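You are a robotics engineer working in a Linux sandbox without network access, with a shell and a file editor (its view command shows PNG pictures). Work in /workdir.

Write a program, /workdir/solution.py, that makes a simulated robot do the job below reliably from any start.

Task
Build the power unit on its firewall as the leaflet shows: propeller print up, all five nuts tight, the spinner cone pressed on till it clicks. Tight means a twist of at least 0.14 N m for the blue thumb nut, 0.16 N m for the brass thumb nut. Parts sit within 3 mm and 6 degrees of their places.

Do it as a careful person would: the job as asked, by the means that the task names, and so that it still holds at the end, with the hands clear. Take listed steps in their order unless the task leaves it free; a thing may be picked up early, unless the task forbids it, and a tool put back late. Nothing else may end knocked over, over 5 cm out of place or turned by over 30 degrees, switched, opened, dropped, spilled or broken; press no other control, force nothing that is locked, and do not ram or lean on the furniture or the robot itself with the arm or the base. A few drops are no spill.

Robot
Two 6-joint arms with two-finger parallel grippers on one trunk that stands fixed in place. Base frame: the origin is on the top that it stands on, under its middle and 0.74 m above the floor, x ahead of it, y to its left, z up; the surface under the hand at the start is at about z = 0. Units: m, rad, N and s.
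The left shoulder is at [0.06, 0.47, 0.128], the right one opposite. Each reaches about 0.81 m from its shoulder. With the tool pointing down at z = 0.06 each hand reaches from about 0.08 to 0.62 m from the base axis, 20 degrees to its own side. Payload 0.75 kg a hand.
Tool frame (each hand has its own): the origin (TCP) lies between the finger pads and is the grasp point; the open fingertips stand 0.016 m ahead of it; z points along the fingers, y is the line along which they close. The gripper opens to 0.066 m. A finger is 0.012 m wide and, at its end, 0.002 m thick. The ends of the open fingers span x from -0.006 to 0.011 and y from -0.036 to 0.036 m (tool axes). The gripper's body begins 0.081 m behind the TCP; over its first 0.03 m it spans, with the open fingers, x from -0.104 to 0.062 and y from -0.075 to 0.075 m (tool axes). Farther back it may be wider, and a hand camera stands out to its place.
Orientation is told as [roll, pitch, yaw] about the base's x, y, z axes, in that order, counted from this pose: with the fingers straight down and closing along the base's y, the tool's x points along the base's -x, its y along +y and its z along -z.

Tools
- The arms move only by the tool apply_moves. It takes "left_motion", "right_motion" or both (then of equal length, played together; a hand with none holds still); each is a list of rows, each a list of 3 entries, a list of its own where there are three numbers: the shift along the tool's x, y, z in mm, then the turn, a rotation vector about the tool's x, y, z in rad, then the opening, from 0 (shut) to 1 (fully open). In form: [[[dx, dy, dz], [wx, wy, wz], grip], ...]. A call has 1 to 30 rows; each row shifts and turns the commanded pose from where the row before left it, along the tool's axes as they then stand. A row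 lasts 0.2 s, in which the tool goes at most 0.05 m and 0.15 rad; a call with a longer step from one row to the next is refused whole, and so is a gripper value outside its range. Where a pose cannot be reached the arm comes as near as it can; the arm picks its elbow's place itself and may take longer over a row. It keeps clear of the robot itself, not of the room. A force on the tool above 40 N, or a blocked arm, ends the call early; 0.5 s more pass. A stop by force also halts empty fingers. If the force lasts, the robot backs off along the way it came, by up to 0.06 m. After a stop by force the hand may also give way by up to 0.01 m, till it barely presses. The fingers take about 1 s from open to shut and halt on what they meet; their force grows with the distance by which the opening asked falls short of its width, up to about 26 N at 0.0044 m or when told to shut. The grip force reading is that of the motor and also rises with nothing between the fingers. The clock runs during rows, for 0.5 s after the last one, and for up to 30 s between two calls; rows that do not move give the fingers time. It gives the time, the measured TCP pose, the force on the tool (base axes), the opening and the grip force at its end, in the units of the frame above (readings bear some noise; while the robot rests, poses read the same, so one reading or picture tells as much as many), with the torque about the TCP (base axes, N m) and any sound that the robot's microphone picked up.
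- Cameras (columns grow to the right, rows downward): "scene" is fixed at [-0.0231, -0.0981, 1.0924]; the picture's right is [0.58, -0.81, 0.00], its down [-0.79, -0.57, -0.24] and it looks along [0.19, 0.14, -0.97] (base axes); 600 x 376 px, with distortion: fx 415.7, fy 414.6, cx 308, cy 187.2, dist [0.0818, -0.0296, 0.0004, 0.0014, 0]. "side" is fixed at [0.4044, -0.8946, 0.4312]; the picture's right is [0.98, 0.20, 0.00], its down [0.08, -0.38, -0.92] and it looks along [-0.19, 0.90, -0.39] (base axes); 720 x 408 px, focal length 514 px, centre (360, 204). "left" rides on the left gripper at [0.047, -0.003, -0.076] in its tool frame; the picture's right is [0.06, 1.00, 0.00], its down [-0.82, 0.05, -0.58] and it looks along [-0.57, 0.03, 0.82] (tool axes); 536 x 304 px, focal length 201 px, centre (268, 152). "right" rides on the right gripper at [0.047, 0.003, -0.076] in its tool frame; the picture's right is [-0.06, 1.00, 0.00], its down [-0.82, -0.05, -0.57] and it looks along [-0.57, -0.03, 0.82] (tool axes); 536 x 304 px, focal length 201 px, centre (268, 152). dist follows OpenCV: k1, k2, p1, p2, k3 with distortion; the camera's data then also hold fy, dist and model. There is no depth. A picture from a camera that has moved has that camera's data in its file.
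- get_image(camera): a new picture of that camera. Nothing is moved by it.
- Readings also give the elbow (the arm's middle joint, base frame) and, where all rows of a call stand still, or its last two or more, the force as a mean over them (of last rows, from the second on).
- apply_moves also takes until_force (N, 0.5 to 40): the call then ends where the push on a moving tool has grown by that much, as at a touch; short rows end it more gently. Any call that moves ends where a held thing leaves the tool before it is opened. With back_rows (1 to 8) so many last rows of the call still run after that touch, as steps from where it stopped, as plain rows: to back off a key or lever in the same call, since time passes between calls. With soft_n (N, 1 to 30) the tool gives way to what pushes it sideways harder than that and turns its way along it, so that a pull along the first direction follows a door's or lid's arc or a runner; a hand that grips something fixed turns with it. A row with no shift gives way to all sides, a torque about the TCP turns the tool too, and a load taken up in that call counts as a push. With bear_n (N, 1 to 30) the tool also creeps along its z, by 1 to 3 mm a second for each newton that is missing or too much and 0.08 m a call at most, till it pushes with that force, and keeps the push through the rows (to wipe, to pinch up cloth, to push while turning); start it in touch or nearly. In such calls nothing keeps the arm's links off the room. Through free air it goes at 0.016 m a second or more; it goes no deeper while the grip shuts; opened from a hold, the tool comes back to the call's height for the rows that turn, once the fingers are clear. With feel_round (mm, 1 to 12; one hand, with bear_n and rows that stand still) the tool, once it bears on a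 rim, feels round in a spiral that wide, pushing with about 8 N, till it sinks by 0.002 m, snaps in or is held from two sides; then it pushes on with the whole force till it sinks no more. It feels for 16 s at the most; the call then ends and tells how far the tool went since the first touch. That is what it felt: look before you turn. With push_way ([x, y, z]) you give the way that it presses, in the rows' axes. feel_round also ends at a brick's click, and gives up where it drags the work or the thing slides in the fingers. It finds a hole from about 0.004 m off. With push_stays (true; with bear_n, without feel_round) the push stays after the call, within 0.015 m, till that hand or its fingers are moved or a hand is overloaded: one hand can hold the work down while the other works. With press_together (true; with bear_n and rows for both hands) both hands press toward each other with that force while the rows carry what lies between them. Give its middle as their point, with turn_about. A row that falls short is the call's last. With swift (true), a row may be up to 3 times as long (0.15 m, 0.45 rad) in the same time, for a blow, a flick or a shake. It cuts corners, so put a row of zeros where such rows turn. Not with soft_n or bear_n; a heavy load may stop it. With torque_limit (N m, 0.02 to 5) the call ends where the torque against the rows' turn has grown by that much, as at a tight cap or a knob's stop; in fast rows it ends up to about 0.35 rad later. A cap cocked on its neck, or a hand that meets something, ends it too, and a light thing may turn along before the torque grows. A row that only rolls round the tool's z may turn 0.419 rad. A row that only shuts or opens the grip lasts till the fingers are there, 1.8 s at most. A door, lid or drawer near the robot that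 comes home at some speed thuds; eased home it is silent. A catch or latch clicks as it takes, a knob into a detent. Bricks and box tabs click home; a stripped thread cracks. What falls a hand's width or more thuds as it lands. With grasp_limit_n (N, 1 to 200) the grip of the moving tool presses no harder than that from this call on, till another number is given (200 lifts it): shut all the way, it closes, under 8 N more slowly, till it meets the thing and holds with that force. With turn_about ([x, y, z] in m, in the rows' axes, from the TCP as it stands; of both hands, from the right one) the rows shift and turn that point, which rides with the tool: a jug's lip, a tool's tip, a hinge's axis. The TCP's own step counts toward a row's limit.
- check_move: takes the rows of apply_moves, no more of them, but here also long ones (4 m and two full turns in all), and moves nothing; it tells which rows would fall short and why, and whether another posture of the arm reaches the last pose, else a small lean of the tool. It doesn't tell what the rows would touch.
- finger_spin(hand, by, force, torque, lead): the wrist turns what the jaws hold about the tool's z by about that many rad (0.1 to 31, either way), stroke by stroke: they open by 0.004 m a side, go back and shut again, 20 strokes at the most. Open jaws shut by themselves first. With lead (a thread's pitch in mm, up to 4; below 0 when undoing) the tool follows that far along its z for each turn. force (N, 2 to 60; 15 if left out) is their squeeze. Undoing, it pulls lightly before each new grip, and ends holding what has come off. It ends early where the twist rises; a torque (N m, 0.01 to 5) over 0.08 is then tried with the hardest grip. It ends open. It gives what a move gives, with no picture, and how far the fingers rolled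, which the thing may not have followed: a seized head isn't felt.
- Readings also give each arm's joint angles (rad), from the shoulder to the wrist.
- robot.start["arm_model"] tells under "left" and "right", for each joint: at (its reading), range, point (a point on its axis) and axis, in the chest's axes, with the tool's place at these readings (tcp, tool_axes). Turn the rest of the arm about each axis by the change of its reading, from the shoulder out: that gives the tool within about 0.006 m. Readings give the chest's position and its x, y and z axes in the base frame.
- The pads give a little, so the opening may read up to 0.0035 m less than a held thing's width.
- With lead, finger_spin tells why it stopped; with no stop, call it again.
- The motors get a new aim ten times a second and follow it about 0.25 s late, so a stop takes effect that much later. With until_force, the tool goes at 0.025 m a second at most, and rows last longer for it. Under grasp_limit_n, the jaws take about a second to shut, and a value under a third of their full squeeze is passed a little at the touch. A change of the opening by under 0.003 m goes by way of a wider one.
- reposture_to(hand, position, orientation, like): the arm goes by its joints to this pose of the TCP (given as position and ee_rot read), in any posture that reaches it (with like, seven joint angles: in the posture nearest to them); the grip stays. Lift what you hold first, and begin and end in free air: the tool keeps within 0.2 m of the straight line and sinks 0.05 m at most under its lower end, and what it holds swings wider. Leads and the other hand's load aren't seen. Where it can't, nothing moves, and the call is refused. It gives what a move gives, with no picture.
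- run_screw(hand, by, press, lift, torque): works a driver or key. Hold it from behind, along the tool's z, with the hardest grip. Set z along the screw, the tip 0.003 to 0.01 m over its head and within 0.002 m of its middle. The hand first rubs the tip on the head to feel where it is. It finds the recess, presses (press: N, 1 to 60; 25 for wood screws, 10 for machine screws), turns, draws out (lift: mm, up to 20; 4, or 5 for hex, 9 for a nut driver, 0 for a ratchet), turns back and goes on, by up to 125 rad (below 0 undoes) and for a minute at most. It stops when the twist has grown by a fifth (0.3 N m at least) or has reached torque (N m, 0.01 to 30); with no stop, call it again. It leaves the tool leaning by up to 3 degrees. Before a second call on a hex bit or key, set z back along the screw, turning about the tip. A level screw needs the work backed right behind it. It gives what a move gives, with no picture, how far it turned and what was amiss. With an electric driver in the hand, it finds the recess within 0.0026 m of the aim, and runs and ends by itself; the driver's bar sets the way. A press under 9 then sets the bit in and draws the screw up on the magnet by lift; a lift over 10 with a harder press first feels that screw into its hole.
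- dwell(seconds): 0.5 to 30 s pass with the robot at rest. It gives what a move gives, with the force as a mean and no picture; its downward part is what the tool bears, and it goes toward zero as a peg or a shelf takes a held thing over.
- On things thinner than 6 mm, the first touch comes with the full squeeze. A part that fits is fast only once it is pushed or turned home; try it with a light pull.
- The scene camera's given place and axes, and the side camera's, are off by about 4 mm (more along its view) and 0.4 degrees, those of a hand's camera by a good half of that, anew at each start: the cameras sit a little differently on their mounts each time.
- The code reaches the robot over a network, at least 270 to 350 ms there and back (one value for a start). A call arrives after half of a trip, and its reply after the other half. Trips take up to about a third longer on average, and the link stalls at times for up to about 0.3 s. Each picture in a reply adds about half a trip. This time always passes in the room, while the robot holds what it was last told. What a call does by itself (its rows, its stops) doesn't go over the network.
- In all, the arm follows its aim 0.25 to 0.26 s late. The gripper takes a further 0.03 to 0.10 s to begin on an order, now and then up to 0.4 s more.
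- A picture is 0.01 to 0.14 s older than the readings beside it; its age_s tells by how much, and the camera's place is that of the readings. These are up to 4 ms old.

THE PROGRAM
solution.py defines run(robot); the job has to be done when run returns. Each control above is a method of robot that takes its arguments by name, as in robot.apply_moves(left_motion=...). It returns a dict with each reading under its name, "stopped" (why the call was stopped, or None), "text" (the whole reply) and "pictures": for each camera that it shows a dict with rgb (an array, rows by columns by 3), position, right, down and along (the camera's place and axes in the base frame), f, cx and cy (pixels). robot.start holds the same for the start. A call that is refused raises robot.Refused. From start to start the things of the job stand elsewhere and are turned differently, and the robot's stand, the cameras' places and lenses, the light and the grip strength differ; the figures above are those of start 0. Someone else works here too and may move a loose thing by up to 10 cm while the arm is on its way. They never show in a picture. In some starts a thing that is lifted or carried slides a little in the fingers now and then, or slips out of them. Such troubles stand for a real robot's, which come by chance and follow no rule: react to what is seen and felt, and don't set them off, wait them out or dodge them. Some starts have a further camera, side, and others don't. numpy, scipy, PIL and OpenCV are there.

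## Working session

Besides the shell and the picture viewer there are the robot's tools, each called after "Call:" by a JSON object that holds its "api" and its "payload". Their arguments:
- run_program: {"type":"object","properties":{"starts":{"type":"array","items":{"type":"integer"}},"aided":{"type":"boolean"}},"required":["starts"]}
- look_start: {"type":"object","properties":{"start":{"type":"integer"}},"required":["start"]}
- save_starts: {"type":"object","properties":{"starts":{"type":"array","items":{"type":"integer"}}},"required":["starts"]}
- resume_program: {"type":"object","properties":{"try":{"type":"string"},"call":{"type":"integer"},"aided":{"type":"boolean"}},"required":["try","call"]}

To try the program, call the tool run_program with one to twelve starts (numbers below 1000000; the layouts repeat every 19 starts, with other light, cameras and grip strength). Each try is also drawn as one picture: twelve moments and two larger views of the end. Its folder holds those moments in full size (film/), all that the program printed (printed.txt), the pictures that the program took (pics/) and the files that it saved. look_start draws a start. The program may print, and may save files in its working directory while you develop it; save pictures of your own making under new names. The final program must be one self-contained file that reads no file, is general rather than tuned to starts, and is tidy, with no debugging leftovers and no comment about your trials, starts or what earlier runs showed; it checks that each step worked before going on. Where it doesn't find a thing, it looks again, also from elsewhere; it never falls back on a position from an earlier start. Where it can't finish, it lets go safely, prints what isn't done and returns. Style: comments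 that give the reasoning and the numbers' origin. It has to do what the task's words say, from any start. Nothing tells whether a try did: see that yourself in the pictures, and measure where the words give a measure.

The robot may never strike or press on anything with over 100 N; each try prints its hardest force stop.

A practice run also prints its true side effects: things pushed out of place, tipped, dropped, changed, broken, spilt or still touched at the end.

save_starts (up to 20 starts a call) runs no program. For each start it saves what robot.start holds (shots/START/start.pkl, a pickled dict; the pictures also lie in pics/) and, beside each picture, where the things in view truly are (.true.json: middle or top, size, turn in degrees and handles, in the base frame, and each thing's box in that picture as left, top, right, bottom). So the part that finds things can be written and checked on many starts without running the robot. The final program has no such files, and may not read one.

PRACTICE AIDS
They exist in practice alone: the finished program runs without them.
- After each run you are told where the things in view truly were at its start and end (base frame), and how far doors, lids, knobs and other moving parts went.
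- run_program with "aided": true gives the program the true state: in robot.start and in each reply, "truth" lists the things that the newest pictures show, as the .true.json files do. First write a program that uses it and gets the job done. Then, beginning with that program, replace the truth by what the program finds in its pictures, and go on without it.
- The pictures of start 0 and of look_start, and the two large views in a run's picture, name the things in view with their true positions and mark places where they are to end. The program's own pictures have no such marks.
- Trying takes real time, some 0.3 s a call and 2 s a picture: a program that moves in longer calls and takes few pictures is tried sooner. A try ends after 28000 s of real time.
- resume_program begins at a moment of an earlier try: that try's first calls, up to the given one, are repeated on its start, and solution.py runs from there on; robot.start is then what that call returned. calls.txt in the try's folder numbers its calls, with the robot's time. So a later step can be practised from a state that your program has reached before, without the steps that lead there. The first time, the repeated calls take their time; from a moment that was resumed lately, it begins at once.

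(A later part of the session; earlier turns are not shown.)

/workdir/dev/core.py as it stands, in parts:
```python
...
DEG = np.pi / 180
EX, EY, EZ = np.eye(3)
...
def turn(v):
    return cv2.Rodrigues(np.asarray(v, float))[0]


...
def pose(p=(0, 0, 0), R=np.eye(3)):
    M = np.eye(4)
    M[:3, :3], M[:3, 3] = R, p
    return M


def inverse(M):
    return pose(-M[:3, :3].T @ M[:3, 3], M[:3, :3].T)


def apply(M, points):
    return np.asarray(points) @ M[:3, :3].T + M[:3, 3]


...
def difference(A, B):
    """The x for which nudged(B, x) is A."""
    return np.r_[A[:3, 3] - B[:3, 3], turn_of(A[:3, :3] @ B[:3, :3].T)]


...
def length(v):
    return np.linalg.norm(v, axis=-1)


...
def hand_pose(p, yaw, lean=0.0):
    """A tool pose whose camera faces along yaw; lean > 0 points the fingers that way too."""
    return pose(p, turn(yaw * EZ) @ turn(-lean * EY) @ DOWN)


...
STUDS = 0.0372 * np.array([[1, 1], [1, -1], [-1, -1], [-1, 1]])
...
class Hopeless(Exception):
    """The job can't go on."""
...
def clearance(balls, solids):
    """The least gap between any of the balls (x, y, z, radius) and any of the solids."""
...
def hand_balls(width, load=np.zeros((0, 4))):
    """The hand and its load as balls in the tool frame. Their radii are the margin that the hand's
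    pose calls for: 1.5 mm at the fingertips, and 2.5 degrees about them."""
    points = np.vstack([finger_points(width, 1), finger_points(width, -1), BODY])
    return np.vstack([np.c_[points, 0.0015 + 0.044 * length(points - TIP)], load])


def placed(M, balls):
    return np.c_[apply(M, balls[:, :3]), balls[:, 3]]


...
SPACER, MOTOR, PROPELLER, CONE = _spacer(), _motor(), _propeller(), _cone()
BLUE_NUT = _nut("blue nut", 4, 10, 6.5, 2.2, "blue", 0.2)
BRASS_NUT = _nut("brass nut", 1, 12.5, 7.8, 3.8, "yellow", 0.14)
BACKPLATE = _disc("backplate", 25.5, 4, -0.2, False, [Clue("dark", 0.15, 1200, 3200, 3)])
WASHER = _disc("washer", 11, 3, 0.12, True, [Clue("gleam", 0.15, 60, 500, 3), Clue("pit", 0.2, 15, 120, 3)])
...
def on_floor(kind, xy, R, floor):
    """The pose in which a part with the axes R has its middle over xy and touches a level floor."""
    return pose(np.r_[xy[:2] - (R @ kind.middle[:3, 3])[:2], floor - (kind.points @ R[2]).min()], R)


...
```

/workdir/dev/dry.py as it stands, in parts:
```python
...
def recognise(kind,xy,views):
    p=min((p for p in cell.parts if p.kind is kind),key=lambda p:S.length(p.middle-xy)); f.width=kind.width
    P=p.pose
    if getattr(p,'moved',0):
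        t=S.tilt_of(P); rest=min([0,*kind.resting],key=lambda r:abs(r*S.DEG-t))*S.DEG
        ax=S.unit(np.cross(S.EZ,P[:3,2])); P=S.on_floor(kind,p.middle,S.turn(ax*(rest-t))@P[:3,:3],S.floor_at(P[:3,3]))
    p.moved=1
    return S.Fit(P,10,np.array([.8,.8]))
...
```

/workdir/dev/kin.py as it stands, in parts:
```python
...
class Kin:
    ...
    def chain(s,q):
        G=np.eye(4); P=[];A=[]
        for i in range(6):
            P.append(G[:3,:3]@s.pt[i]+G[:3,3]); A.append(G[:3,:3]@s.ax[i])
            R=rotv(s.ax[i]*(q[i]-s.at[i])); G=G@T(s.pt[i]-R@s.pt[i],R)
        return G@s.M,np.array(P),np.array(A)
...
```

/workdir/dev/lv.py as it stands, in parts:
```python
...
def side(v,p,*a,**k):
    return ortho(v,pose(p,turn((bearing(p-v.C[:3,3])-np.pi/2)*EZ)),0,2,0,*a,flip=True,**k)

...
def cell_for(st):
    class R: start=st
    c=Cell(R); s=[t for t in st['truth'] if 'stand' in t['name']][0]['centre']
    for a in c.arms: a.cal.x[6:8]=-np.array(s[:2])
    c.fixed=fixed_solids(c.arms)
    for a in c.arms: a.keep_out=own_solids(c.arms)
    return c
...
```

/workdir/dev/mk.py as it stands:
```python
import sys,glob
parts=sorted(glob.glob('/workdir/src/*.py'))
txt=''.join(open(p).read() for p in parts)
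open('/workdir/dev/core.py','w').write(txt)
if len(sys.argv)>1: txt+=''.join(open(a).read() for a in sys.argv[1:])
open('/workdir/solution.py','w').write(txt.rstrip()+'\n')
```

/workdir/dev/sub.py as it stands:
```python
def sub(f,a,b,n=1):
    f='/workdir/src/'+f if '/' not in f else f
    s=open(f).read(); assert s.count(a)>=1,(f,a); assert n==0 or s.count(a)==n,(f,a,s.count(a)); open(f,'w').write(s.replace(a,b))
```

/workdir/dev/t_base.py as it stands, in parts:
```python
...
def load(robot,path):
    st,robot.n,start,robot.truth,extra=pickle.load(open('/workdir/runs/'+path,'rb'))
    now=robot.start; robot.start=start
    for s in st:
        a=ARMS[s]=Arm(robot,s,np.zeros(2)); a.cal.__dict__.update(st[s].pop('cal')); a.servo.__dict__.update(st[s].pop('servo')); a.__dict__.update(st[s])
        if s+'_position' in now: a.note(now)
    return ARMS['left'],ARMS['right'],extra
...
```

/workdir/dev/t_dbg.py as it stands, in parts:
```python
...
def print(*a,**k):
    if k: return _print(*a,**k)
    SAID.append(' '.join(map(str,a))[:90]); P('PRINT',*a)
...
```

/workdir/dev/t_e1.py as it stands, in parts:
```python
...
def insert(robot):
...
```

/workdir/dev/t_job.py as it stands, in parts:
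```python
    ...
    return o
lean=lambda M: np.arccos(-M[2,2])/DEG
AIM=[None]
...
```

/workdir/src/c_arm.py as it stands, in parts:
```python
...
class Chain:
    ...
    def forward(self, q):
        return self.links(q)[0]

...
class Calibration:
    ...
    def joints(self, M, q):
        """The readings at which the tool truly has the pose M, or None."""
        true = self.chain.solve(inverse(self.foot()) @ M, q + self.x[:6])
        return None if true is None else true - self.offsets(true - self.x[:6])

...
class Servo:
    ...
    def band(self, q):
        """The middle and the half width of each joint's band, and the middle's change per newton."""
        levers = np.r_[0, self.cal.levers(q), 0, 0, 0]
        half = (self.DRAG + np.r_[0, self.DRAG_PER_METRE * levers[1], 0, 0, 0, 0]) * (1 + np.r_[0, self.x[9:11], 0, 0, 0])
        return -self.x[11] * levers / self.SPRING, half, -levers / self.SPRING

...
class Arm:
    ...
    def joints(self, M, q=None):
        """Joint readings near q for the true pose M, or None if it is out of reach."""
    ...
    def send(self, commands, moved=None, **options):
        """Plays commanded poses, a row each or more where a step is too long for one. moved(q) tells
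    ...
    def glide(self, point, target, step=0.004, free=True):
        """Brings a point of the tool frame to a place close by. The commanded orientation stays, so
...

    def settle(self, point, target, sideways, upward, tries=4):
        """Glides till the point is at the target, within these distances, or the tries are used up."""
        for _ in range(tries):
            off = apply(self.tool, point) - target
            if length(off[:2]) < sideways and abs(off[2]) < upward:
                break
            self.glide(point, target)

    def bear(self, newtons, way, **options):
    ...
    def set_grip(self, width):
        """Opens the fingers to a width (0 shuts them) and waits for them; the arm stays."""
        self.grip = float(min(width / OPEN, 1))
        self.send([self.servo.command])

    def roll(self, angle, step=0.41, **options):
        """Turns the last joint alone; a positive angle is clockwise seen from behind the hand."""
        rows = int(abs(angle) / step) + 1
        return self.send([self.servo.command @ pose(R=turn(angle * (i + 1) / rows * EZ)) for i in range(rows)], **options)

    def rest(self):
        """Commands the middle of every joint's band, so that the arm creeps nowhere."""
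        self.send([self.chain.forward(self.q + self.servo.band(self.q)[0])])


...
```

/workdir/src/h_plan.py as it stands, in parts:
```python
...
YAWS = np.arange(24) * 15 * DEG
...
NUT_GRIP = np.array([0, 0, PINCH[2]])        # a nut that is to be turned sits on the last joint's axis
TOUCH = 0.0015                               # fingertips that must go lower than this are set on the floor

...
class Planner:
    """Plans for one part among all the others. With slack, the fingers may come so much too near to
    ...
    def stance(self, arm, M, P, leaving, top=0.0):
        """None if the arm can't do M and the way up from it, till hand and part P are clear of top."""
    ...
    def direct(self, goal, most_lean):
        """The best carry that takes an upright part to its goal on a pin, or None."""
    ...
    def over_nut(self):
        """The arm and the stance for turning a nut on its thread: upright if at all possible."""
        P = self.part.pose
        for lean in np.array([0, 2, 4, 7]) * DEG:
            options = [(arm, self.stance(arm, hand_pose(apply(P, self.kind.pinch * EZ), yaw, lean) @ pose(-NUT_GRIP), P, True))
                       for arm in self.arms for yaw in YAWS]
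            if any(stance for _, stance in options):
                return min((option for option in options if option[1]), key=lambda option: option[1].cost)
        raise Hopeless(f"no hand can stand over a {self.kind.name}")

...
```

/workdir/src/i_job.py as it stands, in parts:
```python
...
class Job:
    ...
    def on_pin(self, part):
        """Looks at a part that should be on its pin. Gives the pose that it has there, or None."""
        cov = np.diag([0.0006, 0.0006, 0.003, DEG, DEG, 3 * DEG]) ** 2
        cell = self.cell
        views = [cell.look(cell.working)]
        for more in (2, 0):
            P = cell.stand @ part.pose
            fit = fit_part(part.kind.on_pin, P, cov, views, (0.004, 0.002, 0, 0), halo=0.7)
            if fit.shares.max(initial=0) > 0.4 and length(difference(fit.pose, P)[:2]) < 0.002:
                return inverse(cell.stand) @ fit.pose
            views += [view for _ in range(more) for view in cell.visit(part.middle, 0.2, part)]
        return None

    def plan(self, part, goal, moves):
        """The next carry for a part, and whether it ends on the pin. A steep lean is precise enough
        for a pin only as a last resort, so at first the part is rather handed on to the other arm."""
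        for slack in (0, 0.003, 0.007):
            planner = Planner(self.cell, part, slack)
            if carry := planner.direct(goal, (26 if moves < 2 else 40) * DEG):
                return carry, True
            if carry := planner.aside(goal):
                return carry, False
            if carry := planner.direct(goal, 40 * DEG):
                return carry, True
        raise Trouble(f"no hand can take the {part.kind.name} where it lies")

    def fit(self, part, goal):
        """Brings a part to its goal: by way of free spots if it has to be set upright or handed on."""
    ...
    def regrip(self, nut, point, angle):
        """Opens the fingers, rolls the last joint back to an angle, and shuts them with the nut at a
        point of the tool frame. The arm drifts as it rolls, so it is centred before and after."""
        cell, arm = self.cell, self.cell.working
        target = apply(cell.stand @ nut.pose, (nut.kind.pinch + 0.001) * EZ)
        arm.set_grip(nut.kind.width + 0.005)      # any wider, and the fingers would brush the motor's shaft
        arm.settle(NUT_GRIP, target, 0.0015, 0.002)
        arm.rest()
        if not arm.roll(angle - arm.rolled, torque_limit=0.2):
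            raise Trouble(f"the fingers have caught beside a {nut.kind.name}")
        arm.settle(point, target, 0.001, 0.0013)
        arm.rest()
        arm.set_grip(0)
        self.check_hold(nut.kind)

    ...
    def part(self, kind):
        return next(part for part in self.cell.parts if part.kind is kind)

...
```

```bash
cd /workdir; cut -c1-900 runs/019_start107/out.txt
```

```text
start (-21.0, [0.34, -0.097, 0.069]) -0.295 [0.3394, -0.0941, 0.0856]
0.04 0.12 stopped turned 0.62 tw -0.090 [0.3401, -0.095, 0.086] 0.0184 (-22.0, [0.34, -0.097, 0.069]) stopped in row 16 (right hand): the torque grew by the amount asked; the commanded pose is now the measured one
0.04 0.14 NO turned 0.64 tw 0.210 [0.3404, -0.0949, 0.0862] 0.0184 (-24.0, [0.34, -0.097, 0.069]) None
0.04 0.16 NO turned 0.65 tw 0.130 [0.3402, -0.0951, 0.0861] 0.0184 (-25.0, [0.34, -0.097, 0.069]) None
0.04 0.18 NO turned 0.64 tw 0.180 [0.34, -0.0952, 0.0863] 0.0184 (-26.0, [0.34, -0.097, 0.069]) None
0.04 0.2 NO turned 0.65 tw 0.120 [0.3401, -0.0953, 0.0861] 0.0184 (-27.0, [0.34, -0.097, 0.069]) None
0.11 0.16 NO turned 0.64 tw 0.140 [0.3403, -0.0951, 0.0862] 0.0184 (-27.0, [0.34, -0.097, 0.069]) None
0.11 0.18 NO turned 0.64 tw 0.150 [0.3401, -0.0952, 0.0863] 0.0184 (-28.0, [0.34, -0.097, 0.069]) None
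0.11 0.2 NO turned 0.65 tw 0.120 [0.3401, -0.0951, 0.0864] 0.0184 (-28.0, [0.34, -0.097, 0.069]) None
0.11 0.23 NO turned 0.65 tw 0.140 [0.3399, -0.0952, 0.0861] 0.0184 (-29.0, [0.34, -0.097, 0.069]) None
0.3 0.18 NO turned 1.18 tw 0.140 [0.3415, -0.096, 0.0861] 0.0184 (-29.0, [0.34, -0.097, 0.069]) None
0.3 0.21 NO turned 1.19 tw 0.140 [0.3411, -0.0961, 0.0861] 0.0184 (-29.0, [0.34, -0.097, 0.069]) None
0.3 0.25 NO turned 1.19 tw 0.130 [0.3413, -0.0959, 0.0862] 0.0184 (-30.0, [0.34, -0.097, 0.069]) None
spin 0.14 ['t: 1076.6', 'right_position: [0.3399, -0.0951, 0.0861]', 'right_ee_rot: [-0.021, -0.014, 0.728]', 'right_force: [-1.1, -1.8, -0.7]', 'right_mean force: [-1.32, -1.83, -1.04]', 'right_torque: [0.22, -0.09, -0.02]', 'right_opening: 0.0302', 'right_grasp_force: 0.0', 'right_joint angles: [0.939, 0.433, 0.0, 1.442, -0.024, 1.26, 0.218]', 'right_elbow: [0.1661, -0.3249, 0.3751]', 'fingers rolled: 0.506', 'strokes: 2', 'stopped: the twist at the wrist rose to the torque asked for'] (-30.0, [0.34, -0.097, 0.069])
spin 0.17 ['t: 1093.7', 'right_position: [0.3406, -0.0965, 0.086]', 'right_ee_rot: [-0.004, -0.024, -0.251]', 'right_force: [0.8, 0.3, -0.8]', 'right_mean force: [0.66, 0.45, 0.44]', 'right_torque: [-0.06, -0.05, 0.02]', 'right_opening: 0.0293', 'right_grasp_force: 0.0', 'right_joint angles: [0.937, 0.433, 0.0, 1.442, -0.024, 1.262, 1.194]', 'right_elbow: [0.1669, -0.3251, 0.3761]', 'fingers rolled: 0.995', 'strokes: 2'] (-31.0, [0.34, -0.097, 0.069])
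spin 0.2 ['t: 1101.9', 'right_position: [0.3388, -0.0962, 0.0853]', 'right_ee_rot: [0.016, -0.016, -1.253]', 'right_force: [1.5, 1.1, 0.7]', 'right_mean force: [1.28, 1.66, 0.66]', 'right_torque: [-0.17, 0.16, 0.0]', 'right_opening: 0.0295', 'right_grasp_force: 0.2', 'right_joint angles: [0.939, 0.431, 0.0, 1.447, -0.023, 1.258, 2.197]', 'right_elbow: [0.1658, -0.325, 0.376]', 'fingers rolled: 0.995', 'strokes: 1'] (-31.0, [0.34, -0.097, 0.069])
```

```bash
cd /workdir && for d in runs/018_start*; do grep -v "fit gauge" $d/out.txt | grep -B9 "pressed False" | grep -E "gauged|glide|bear|pressed" | cut -c1-150 | tail -n 16; echo "-- $d"; done
```

```text
273 597 34      glide to z 26.0 off [-1.0, -0.1, 1.2] F [2.4, -0.9, 3.0]
274 598 34      glide to z 20.0 off [-0.6, 0.1, 0.3] F [0.7, 0.1, 3.3]
278 606 34   gauged at [37.2, 38.2, 100.4] tilt 0.8 ERR [0.2, 0.2, -0.6] true tilt 1 bias [-0.2, 0.2, -0.1]
280 609 34      glide to z 81.9 off [-0.0, -0.2, -1.9] F [10.3, -15.1, 1.0]
281 611 34      glide to z 69.0 off [1.4, -2.0, 9.9] F [6.8, -10.4, 2.8]
282 613 34      bear 3  6.0 off [1.9, -2.4, 6.2] F [6.0, -8.8, 5.4]
282 613 34   pressed False [1.9, -2.4, 7.2]
-- runs/018_start100
142 297 18      glide to z 33.0 off [-0.1, -0.4, 0.8] F [0.5, 1.2, 3.8]
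143 298 18      glide to z 27.0 off [0.0, -0.1, 0.3] F [0.0, 0.4, 4.2]
147 306 18   gauged at [35.3, -36.4, 111.8] tilt 0.5 ERR [-0.7, -0.4, 0.8] true tilt 1 bias [0.6, 0.4, -0.3]
149 309 18      glide to z 82.0 off [-0.1, 0.6, 1.5] F [9.9, 13.5, 2.1]
150 310 18      glide to z 79.0 off [-0.3, -0.1, 0.5] F [8.1, 10.3, 0.6]
151 312 18      glide to z 69.0 off [0.9, 0.7, 6.9] F [8.4, 11.4, 6.0]
152 314 18      bear 3  6.0 off [0.7, 0.6, 6.8] F [7.7, 10.7, 5.9]
152 314 18   pressed False [0.7, 0.6, 41.8]
-- runs/018_start102
245 533 26      glide to z 26.0 off [-0.2, -0.3, 1.7] F [0.8, -0.5, 4.2]
246 534 26      glide to z 20.0 off [0.5, -0.1, 1.9] F [0.2, -1.0, 4.5]
247 536 26      glide to z 20.0 off [0.2, -0.1, 0.2] F [1.0, 0.4, 3.9]
251 544 26   gauged at [36.9, -36.3, 103.6] tilt 0.6 ERR [-0.1, 0.7, -0.4] true tilt 1 bias [0.8, 0.4, -0.2]
253 548 26      glide to z 82.0 off [0.4, -1.0, 0.5] F [10.3, -16.4, 2.3]
254 549 26      glide to z 79.0 off [-0.2, 0.1, -1.0] F [10.3, -17.4, 1.8]
255 550 26      glide to z 69.0 off [-0.1, -0.4, 5.7] F [6.1, -10.7, 3.1]
256 553 26      bear 3  6.0 off [0.2, -0.4, 5.7] F [6.4, -10.7, 6.5]
256 553 26   pressed False [0.2, -0.4, 6.7]
-- runs/018_start103
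-- runs/018_start106
-- runs/018_start107
726 1479 40      glide to z 23.5 off [-0.3, 0.3, -0.2] F [3.4, -9.8, 1.7]
730 1487 40   gauged at [-1.0, -0.3, 154.4] tilt 1.0 ERR [0.0, -0.3, -0.6] true tilt 1 bias [0.2, -0.1, 0.2]
732 1491 40      glide to z 144.0 off [0.2, -0.3, 0.8] F [7.5, -6.9, 1.4]
733 1492 40      glide to z 141.0 off [-0.8, 0.6, -1.2] F [5.0, -5.3, 0.7]
734 1493 40      glide to z 139.0 off [-0.4, -0.2, -0.7] F [4.5, -5.9, 2.4]
735 1495 40      glide to z 139.0 off [-0.3, -0.2, -0.2] F [-2.7, 3.3, -3.7]
736 1496 40      glide to z 131.0 off [0.4, -1.3, 4.7] F [2.5, -1.0, 10.3]
737 1498 40      bear 3  6.0 off [0.1, -1.2, 4.6] F [1.6, -0.2, 6.4]
737 1498 40   pressed False [0.1, -1.2, 17.6]
-- runs/018_start108
-- runs/018_start112
-- runs/018_start113
127 287 19   gauged at [38.2, -37.2, 109.4] tilt 0.2 ERR [0.2, -0.2, -0.6] true tilt 0 bias [0.2, 0.3, 0.1]
129 291 19      glide to z 82.0 off [0.2, 0.1, 1.7] F [8.0, -13.1, 2.2]
130 292 19      glide to z 79.0 off [-0.7, 0.5, -1.5] F [8.3, -13.4, 2.9]
131 294 19      glide to z 77.0 off [-0.8, 0.4, -1.0] F [8.4, -12.3, 2.3]
132 295 19      glide to z 77.0 off [-0.2, -0.4, -0.1] F [-5.7, 9.4, -2.6]
133 296 19      glide to z 77.0 off [-0.4, -0.2, 0.8] F [-5.1, 7.4, -5.1]
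134 298 19      glide to z 69.0 off [0.6, -1.1, 5.3] F [5.5, -9.3, 7.0]
135 300 19      bear 3  6.0 off [1.1, -1.8, 4.9] F [3.7, -6.3, 6.4]
135 300 19   pressed False [1.1, -1.8, 39.9]
-- runs/018_start95
630 1201 38   gauged at [-0.2, 3.2, 154.3] tilt 0.4 ERR [0.8, 0.2, -0.7] true tilt 0 bias [-0.1, 0.1, 0.2]
632 1204 38      glide to z 144.0 off [-0.2, 0.9, -2.3] F [8.3, 16.2, 3.2]
633 1206 38      glide to z 140.7 off [-0.3, 0.5, -2.0] F [9.1, 16.3, 3.5]
634 1207 38      glide to z 139.0 off [-0.3, -0.1, -1.7] F [9.7, 16.1, 2.9]
635 1208 38      glide to z 131.0 off [0.1, -0.3, 4.2] F [8.6, 15.5, 5.6]
636 1210 38      bear 3  6.0 off [0.3, -0.2, 4.0] F [8.2, 14.6, 6.4]
636 1210 38   pressed False [0.3, -0.2, 32.0]
663 1261 39   gauged at [1.7, -1.0, 154.3] tilt 0.2 yaw 89.6 ERR [0.7, 1.0, -1.7] true tilt 1 dyaw 0.6 bias [-0.9, 0.3, 0.1]
665 1264 39      glide to z 143.7 off [0.2, 0.3, -0.1] F [2.8, 4.2, -0.9]
666 1266 39      glide to z 141.0 off [-0.5, 0.2, -0.7] F [5.7, 9.3, 1.8]
667 1267 39      glide to z 139.3 off [-0.7, 0.7, 1.1] F [8.0, 11.1, 3.0]
668 1268 39      glide to z 139.4 off [-0.9, 0.3, -0.6] F [8.9, 15.0, 2.9]
669 1270 39      glide to z 139.0 off [-0.9, 0.2, 0.0] F [7.9, 13.8, 3.4]
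670 1271 39      glide to z 131.0 off [-1.0, -0.2, 4.7] F [9.5, 14.5, 6.0]
671 1273 39      bear 3  6.0 off [-1.1, -0.4, 4.7] F [8.2, 14.6, 6.6]
671 1273 39   pressed False [-1.1, -0.4, 28.7]
-- runs/018_start97
263 536 25   gauged at [39.0, -36.7, 103.5] tilt 0.4 ERR [0.0, 0.3, -0.5] true tilt 1 bias [-0.2, 0.0, -0.3]
265 540 25      glide to z 82.0 off [0.8, -0.4, 1.8] F [6.4, -10.9, 1.9]
266 542 25      glide to z 79.0 off [-0.5, 1.4, -2.5] F [6.6, -13.3, 1.6]
267 543 25      glide to z 77.0 off [0.1, 0.3, 0.2] F [-1.3, 2.4, -0.4]
268 544 25      glide to z 69.0 off [0.5, -0.5, 5.9] F [5.4, -8.6, 8.5]
269 547 25      bear 3  6.0 off [0.3, -0.2, 5.5] F [4.4, -7.7, 6.6]
269 547 25   pressed False [0.3, -0.2, 6.5]
293 594 28   gauged at [-37.3, -35.6, 102.2] tilt 0.5 ERR [-0.3, 0.4, 0.2] true tilt 1 bias [0.2, -0.1, -0.2]
295 597 28      glide to z 82.0 off [0.2, 0.9, -1.7] F [6.0, -12.6, 1.8]
296 598 28      glide to z 79.0 off [0.4, 0.3, 1.2] F [5.0, -9.5, 2.0]
297 600 28      glide to z 78.0 off [0.8, -0.9, 1.7] F [4.7, -9.2, 2.1]
298 601 28      glide to z 78.0 off [0.7, -0.8, 1.5] F [3.5, -8.1, 4.2]
299 602 28      glide to z 78.0 off [0.6, -0.6, 1.3] F [3.0, -6.8, 1.6]
300 604 28      glide to z 69.0 off [0.6, -0.8, 5.2] F [5.5, -10.3, 8.7]
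301 606 28      bear 3  6.0 off [0.7, -1.0, 4.7] F [1.5, -2.6, 7.0]
301 606 28   pressed False [0.7, -1.0, 5.7]
-- runs/018_start98
122 262 16      glide to z 27.0 off [0.6, -0.4, 1.0] F [0.2, 1.1, 2.6]
126 271 16   gauged at [38.3, -35.7, 110.4] tilt 0.7 ERR [0.3, 0.3, 0.4] true tilt 1 bias [0.2, -0.2, 0.2]
128 274 16      glide to z 82.0 off [1.0, 0.4, 0.5] F [7.9, -13.4, 2.4]
129 276 16      glide to z 79.0 off [1.1, -0.4, 1.9] F [7.3, -11.9, 2.8]
130 277 16      glide to z 78.0 off [0.2, 0.3, 0.6] F [8.3, -12.4, 1.8]
131 278 16      glide to z 77.6 off [0.3, -0.1, -0.1] F [8.1, -12.7, 2.2]
132 280 16      glide to z 69.0 off [0.3, -0.5, 4.9] F [6.4, -11.5, 5.5]
133 282 16      bear 3  6.0 off [-0.0, -0.6, 3.9] F [6.3, -10.2, 5.5]
133 282 16   pressed False [-0.0, -0.6, 38.9]
-- runs/018_start99
```

```bash
cd /workdir && cp -r src src_018 && python3 - <<'E'
import sys; sys.path.insert(0,'dev')
from sub import sub
sub('c_arm.py','''        self.send([self.chain.forward(self.q + self.servo.band(self.q)[0])])
''','''        start = self.q
        self.send([self.chain.forward(start + self.servo.band(start)[0])], lambda q: np.sign(q - start) * (abs(q - start) > 0.004))

    def rest_at(self, point, target, sideways, upward):
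        """Settles and rests. A stretched arm may shift by some millimetres as it rests, and then does both anew."""
        for _ in range(4):
            self.settle(point, target, sideways, upward)
            self.rest()
            if self.within(point, target, sideways + 0.0008, upward + 0.0012):
                return
        self.settle(point, target, sideways, upward)
''')
sub('c_arm.py','''    def settle(self, point, target, sideways, upward, tries=4):
        """Glides till the point is at the target, within these distances, or the tries are used up."""
        for _ in range(tries):
            off = apply(self.tool, point) - target
            if length(off[:2]) < sideways and abs(off[2]) < upward:
                break
            self.glide(point, target)
''','''    def within(self, point, target, sideways, upward):
        off = apply(self.tool, point) - target
        return length(off[:2]) < sideways and abs(off[2]) < upward

    def settle(self, point, target, sideways, upward):
        """Glides till the point is at the target, within these distances; four times at the most."""
        for _ in range(4):
            if not self.within(point, target, sideways, upward):
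                self.glide(point, target)
''')
sub('i_job.py','''        arm.settle(NUT_GRIP, target, 0.0015, 0.002)
        arm.rest()
''','''        arm.rest_at(NUT_GRIP, target, 0.0015, 0.002)
''')
sub('i_job.py','''        arm.settle(point, target, 0.001, 0.0013)
        arm.rest()
''','''        arm.rest_at(point, target, 0.001, 0.0013)
''')
sub('h_plan.py','''        """The arm and the stance for turning a nut on its thread: upright if at all possible."""
        P = self.part.pose
        for lean in np.array([0, 2, 4, 7]) * DEG:
            options = [(arm, self.stance(arm, hand_pose(apply(P, self.kind.pinch * EZ), yaw, lean) @ pose(-NUT_GRIP), P, True))
                       for arm in self.arms for yaw in YAWS]
            if any(stance for _, stance in options):
                return min((option for option in options if option[1]), key=lambda option: option[1].cost)
''','''        """The arm and the stance for turning a nut on its thread: upright if at all possible. A hand that
        has to lean for reach must not lean over the motor, which its fingers would meet as they roll."""
        def room(M):
            return min(clearance(placed(M @ pose(R=turn(angle * EZ)), balls), self.solids) for angle in YAWS)

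        P, balls = self.part.pose, hand_balls(self.kind.width + NUT_PLAY)
        point = apply(P, self.kind.pinch * EZ)
        least = room(hand_pose(point, 0) @ pose(-NUT_GRIP)) - 0.0012
        for lean in np.array([0, 2, 4, 5.5, 7, 9, 12]) * DEG:
            options = [(arm, stance) for arm in self.arms for yaw in YAWS
                       if (stance := self.stance(arm, hand_pose(point, yaw, lean) @ pose(-NUT_GRIP), P, True))
                       and room(stance.M) > least]
            if options:
                return min(options, key=lambda option: option[1].cost)
''')
sub('h_plan.py','''TOUCH = 0.0015 ''','''NUT_PLAY = 0.005                             # any wider open, and rolling fingers would brush the motor
TOUCH = 0.0015 ''')
sub('i_job.py','''        arm.set_grip(nut.kind.width + 0.005)      # any wider, and the fingers would brush the motor's shaft
''','''        arm.set_grip(nut.kind.width + NUT_PLAY)
''')
sub('i_job.py','''        """Looks at a part that should be on its pin. Gives the pose that it has there, or None."""''',
'''        """Looks at a part that should be on its pin. Gives its pose, turned as it is seen there, or None."""''')
sub('i_job.py','''                return inverse(cell.stand) @ fit.pose
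''','''                return part.pose @ pose(R=turn(difference(fit.pose, P)[5] * EZ))
''')
sub('i_job.py','''        for slack in (0, 0.003, 0.007):
            planner = Planner(self.cell, part, slack)
            if carry := planner.direct(goal, (26 if moves < 2 else 40) * DEG):
''','''        planners = [Planner(self.cell, part, slack) for slack in (0, 0.003, 0.007)]
        for planner in planners[:moves] if moves > 1 else ():
            if carry := planner.direct(goal, 40 * DEG):
                return carry, True
        for planner in planners:
            if carry := planner.direct(goal, 26 * DEG):
''')
sub('i_job.py','''        for a pin only as a last resort, so at first the part is rather handed on to the other arm."""''',
'''        for a pin only as a last resort, so for its first two moves the part is rather handed on."""''')
E
python3 dev/mk.py; cat > dev/k2.py <<'E'
from lv import *
import time
for L in (7,5,14,0,13):
    st,ps=pickle.load(open('v/lay%d.pkl'%L,'rb')); c=cell_for(st)
    nuts=[p for p in c.parts if p.kind is BLUE_NUT]; sp=[p for p in c.parts if p.kind is SPACER]
    for p,s,xy in zip(nuts,sp,STUDS): p.pose=pose([*xy,0.068]); p.fitted=True; s.pose=pose([*xy,0.034]); s.fitted=True
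    m=[p for p in c.parts if p.kind is MOTOR][0]; m.pose=pose([0,0,0.059]); m.fitted=True
    def go(nut):
      for d in ((0,0),(0.004,0),(0.008,0)):
        for a in c.arms: a.cal.x[6:8]-=d
        t=time.time(); arm,s=Planner(c,nut).over_nut(); print(arm.side[0],(s.M[:2,2]/DEG).round(1),'q2 %.2f'%arm.joints(s.M)[2],'%.1fs'%(time.time()-t),end=' ')
        for a in c.arms: a.cal.x[6:8]+=d
      print()
    for nut in nuts: print(L,end=' '); go(nut)
    for k,z,y in ((BACKPLATE,.103,0),(PROPELLER,.107,np.pi/2),(WASHER,.118,0),(BRASS_NUT,.129,0)):
        p=[p for p in c.parts if p.kind is k][0]; p.pose=pose([0,0,z],turn(y*EZ)); p.fitted=True
    print(L,'brass',end=' '); go(p)
E
timeout 200 python3 dev/k2.py
```

```text
7 l [0. 0.] q2 1.04 0.9s l [0. 0.] q2 1.02 0.9s l [0. 0.] q2 1.00 0.9s 
7 r [3.9 3.9] q2 0.62 0.8s r [3.9 3.9] q2 0.58 0.5s r [4.9 4.9] q2 0.63 0.8s 
7 l [0. 0.] q2 0.91 1.7s l [0. 0.] q2 0.89 1.7s l [0. 0.] q2 0.87 1.7s 
7 l [0. 0.] q2 1.35 0.8s l [0. 0.] q2 1.33 0.8s l [0. 0.] q2 1.32 0.8s 
7 brass l [0. 0.] q2 0.80 2.1s l [0. 0.] q2 0.78 2.1s l [0. 0.] q2 0.75 2.1s 
5 r [0. 0.] q2 0.61 0.8s r [-1.   1.7] q2 0.62 0.5s r [-1.   1.7] q2 0.58 0.4s 
5 r [0. 0.] q2 1.15 0.8s r [0. 0.] q2 1.13 0.8s r [0. 0.] q2 1.11 0.8s 
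5 r [0. 0.] q2 1.44 0.8s r [0. 0.] q2 1.42 0.8s r [0. 0.] q2 1.41 0.8s 
5 r [0. 0.] q2 1.05 1.5s r [0. 0.] q2 1.03 1.5s r [0. 0.] q2 1.02 1.5s 
5 brass r [0. 0.] q2 0.95 2.1s r [0. 0.] q2 0.93 2.2s r [0. 0.] q2 0.91 2.3s 
14 l [0. 0.] q2 0.67 0.8s l [0. 0.] q2 0.63 0.8s l [0. 0.] q2 0.59 0.8s 
14 r [0. 0.] q2 0.84 0.8s r [0. 0.] q2 0.82 0.8s r [0. 0.] q2 0.79 0.8s 
14 r [0. 0.] q2 1.20 0.8s r [0. 0.] q2 1.18 0.8s r [0. 0.] q2 1.17 0.8s 
14 l [0. 0.] q2 1.08 1.5s l [0. 0.] q2 1.06 1.5s l [0. 0.] q2 1.05 0.8s 
14 brass r [1.  1.7] q2 0.60 0.9s r [1.  1.7] q2 0.56 0.6s r [2.  3.5] q2 0.64 0.9s 
0 l [0. 0.] q2 0.97 0.8s l [0. 0.] q2 0.96 0.8s l [0. 0.] q2 0.94 0.8s 
0 r [0. 0.] q2 1.10 0.8s r [0. 0.] q2 1.09 0.8s r [0. 0.] q2 1.07 0.8s 
0 r [0. 0.] q2 1.36 1.5s r [0. 0.] q2 1.34 1.5s r [0. 0.] q2 1.33 1.5s 
0 l [0. 0.] q2 1.25 1.5s l [0. 0.] q2 1.24 1.5s l [0. 0.] q2 1.22 1.5s 
0 brass r [0. 0.] q2 0.83 4.3s r [0. 0.] q2 0.81 4.2s r [0. 0.] q2 0.79 4.2s 
13 l [0. 0.] q2 1.28 0.8s l [0. 0.] q2 1.27 0.8s l [0. 0.] q2 1.25 0.8s 
13 l [0. 0.] q2 0.88 0.8s l [0. 0.] q2 0.86 0.8s l [0. 0.] q2 0.83 0.8s 
13 l [0. 0.] q2 1.23 0.8s l [0. 0.] q2 1.21 0.8s l [0. 0.] q2 1.20 0.8s 
13 l [0. 0.] q2 1.56 0.8s l [0. 0.] q2 1.55 0.8s l [0. 0.] q2 1.53 0.8s 
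13 brass l [0. 0.] q2 1.12 2.2s l [0. 0.] q2 1.10 2.2s l [0. 0.] q2 1.09 2.1s 
```

```bash
cd /workdir && python3 - <<'E'
import sys; sys.path.insert(0,'dev')
from sub import sub
sub('h_plan.py','''        least = room(hand_pose(point, 0) @ pose(-NUT_GRIP)) - 0.0012
        for lean in np.array([0, 2, 4, 5.5, 7, 9, 12]) * DEG:
            options = [(arm, stance) for arm in self.arms for yaw in YAWS
                       if (stance := self.stance(arm, hand_pose(point, yaw, lean) @ pose(-NUT_GRIP), P, True))
                       and room(stance.M) > least]
            if options:
                return min(options, key=lambda option: option[1].cost)
        raise Hopeless(f"no hand can stand over a {self.kind.name}")
''','''        enough, cramped = room(hand_pose(point, 0) @ pose(-NUT_GRIP)) - 0.0012, []
        for lean in np.array([0, 2, 4, 5.5, 7, 9, 12]) * DEG:
            options = [(arm, stance) for arm in self.arms for yaw in YAWS
                       if (stance := self.stance(arm, hand_pose(point, yaw, lean) @ pose(-NUT_GRIP), P, True))]
            for arm, stance in sorted(options, key=lambda option: option[1].cost):
                if room(stance.M) > enough:
                    return arm, stance
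            cramped += options
        if not cramped:
            raise Hopeless(f"no hand can stand over a {self.kind.name}")
        return max(cramped, key=lambda option: room(option[1].M))
''')
E
python3 dev/mk.py; timeout 200 python3 dev/k2.py | head -12; sed -i 's/p for p in cell.parts if p.kind is kind),key/p for p in cell.parts if p.kind is kind and p.pose is not None),key/' dev/dry.py; python3 - <<'E'
import pickle,sys; sys.path.insert(0,'/workdir/dev')
import core as S, numpy as np
st,ps=pickle.load(open('/workdir/v/lay5.pkl','rb'))
if ps[-1][1] is None:
    ps[-1]=('spacer',S.on_floor(S.SPACER,np.array([0.178-0.377,-0.119+0.06]),S.turn(np.pi/2*S.EY),0)); pickle.dump((st,ps),open('/workdir/v/lay5.pkl','wb'))
E
for L in 5 7; do timeout 200 python3 dev/dry.py $L | tail -3 | cut -c1-200; done
```

```text
7 l [0. 0.] q2 1.04 0.2s l [0. 0.] q2 1.02 0.2s l [0. 0.] q2 1.00 0.2s 
7 r [3.9 3.9] q2 0.62 0.6s r [3.9 3.9] q2 0.58 0.4s r [4.9 4.9] q2 0.63 0.6s 
7 l [0. 0.] q2 0.91 0.4s l [0. 0.] q2 0.89 0.4s l [0. 0.] q2 0.87 0.4s 
7 l [0. 0.] q2 1.35 0.2s l [0. 0.] q2 1.33 0.2s l [0. 0.] q2 1.32 0.2s 
7 brass l [0. 0.] q2 0.80 0.4s l [0. 0.] q2 0.78 0.4s l [0. 0.] q2 0.75 0.4s 
5 r [0. 0.] q2 0.61 0.2s r [-1.   1.7] q2 0.62 0.4s r [-1.   1.7] q2 0.58 0.4s 
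5 r [0. 0.] q2 1.15 0.2s r [0. 0.] q2 1.13 0.2s r [0. 0.] q2 1.11 0.2s 
5 r [0. 0.] q2 1.44 0.2s r [0. 0.] q2 1.42 0.2s r [0. 0.] q2 1.41 0.2s 
5 r [0. 0.] q2 1.05 0.4s r [0. 0.] q2 1.03 0.4s r [0. 0.] q2 1.02 0.4s 
5 brass r [0. 0.] q2 0.95 0.4s r [0. 0.] q2 0.93 0.4s r [0. 0.] q2 0.91 0.4s 
14 l [0. 0.] q2 0.67 0.2s l [0. 0.] q2 0.63 0.2s l [0. 0.] q2 0.59 0.2s 
14 r [0. 0.] q2 0.84 0.2s r [0. 0.] q2 0.82 0.2s r [0. 0.] q2 0.79 0.2s 
The power unit is built.
5 time 1445 calls 635 pics 121 cpu 28 ['space 406', 'motor 464', 'blue  1069', 'backp 1110', 'prope 1154', 'washe 1195', 'brass 1353', 'cone 1441']
The power unit is built.
7 time 1392 calls 614 pics 113 cpu 24 ['space 310', 'motor 365', 'blue  988', 'backp 1038', 'prope 1132', 'washe 1178', 'brass 1340', 'cone 1387']
```

```bash
cd /workdir && python3 dev/mk.py dev/t_dbg.py dev/t_job.py && sed -i 's/lean=lambda M: np.arccos(-M\[2,2\])/lean=lambda M: np.arccos(np.clip(-M[2,2],-1,1))/' dev/t_job.py && python3 dev/mk.py dev/t_dbg.py dev/t_job.py && for d in runs/018_start*; do echo $d $(awk '/STEP cone/{f=1} f' $d/out.txt | grep -oE "heard[^|]*|bear [0-9]+|pressed [A-Za-z]+" | tr '\n' ';'); done
```

```text
runs/018_start100 bear 2;heard: snap;bear 6;pressed True;
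runs/018_start102
runs/018_start103 heard: snap;bear 6;pressed True;
runs/018_start106 heard: snap;bear 6;pressed True;
runs/018_start107 heard: snap;bear 6;pressed True;
runs/018_start108 bear 2;heard: snap;bear 6;pressed True;
runs/018_start112 heard: snap;bear 6;pressed True;
runs/018_start113 heard: snap;bear 6;pressed True;
runs/018_start95 bear 2;heard: snap;bear 6;pressed True;
runs/018_start97 bear 2;heard: snap;bear 6;pressed True;
runs/018_start98
runs/018_start99 heard: snap;bear 6;pressed True;
```

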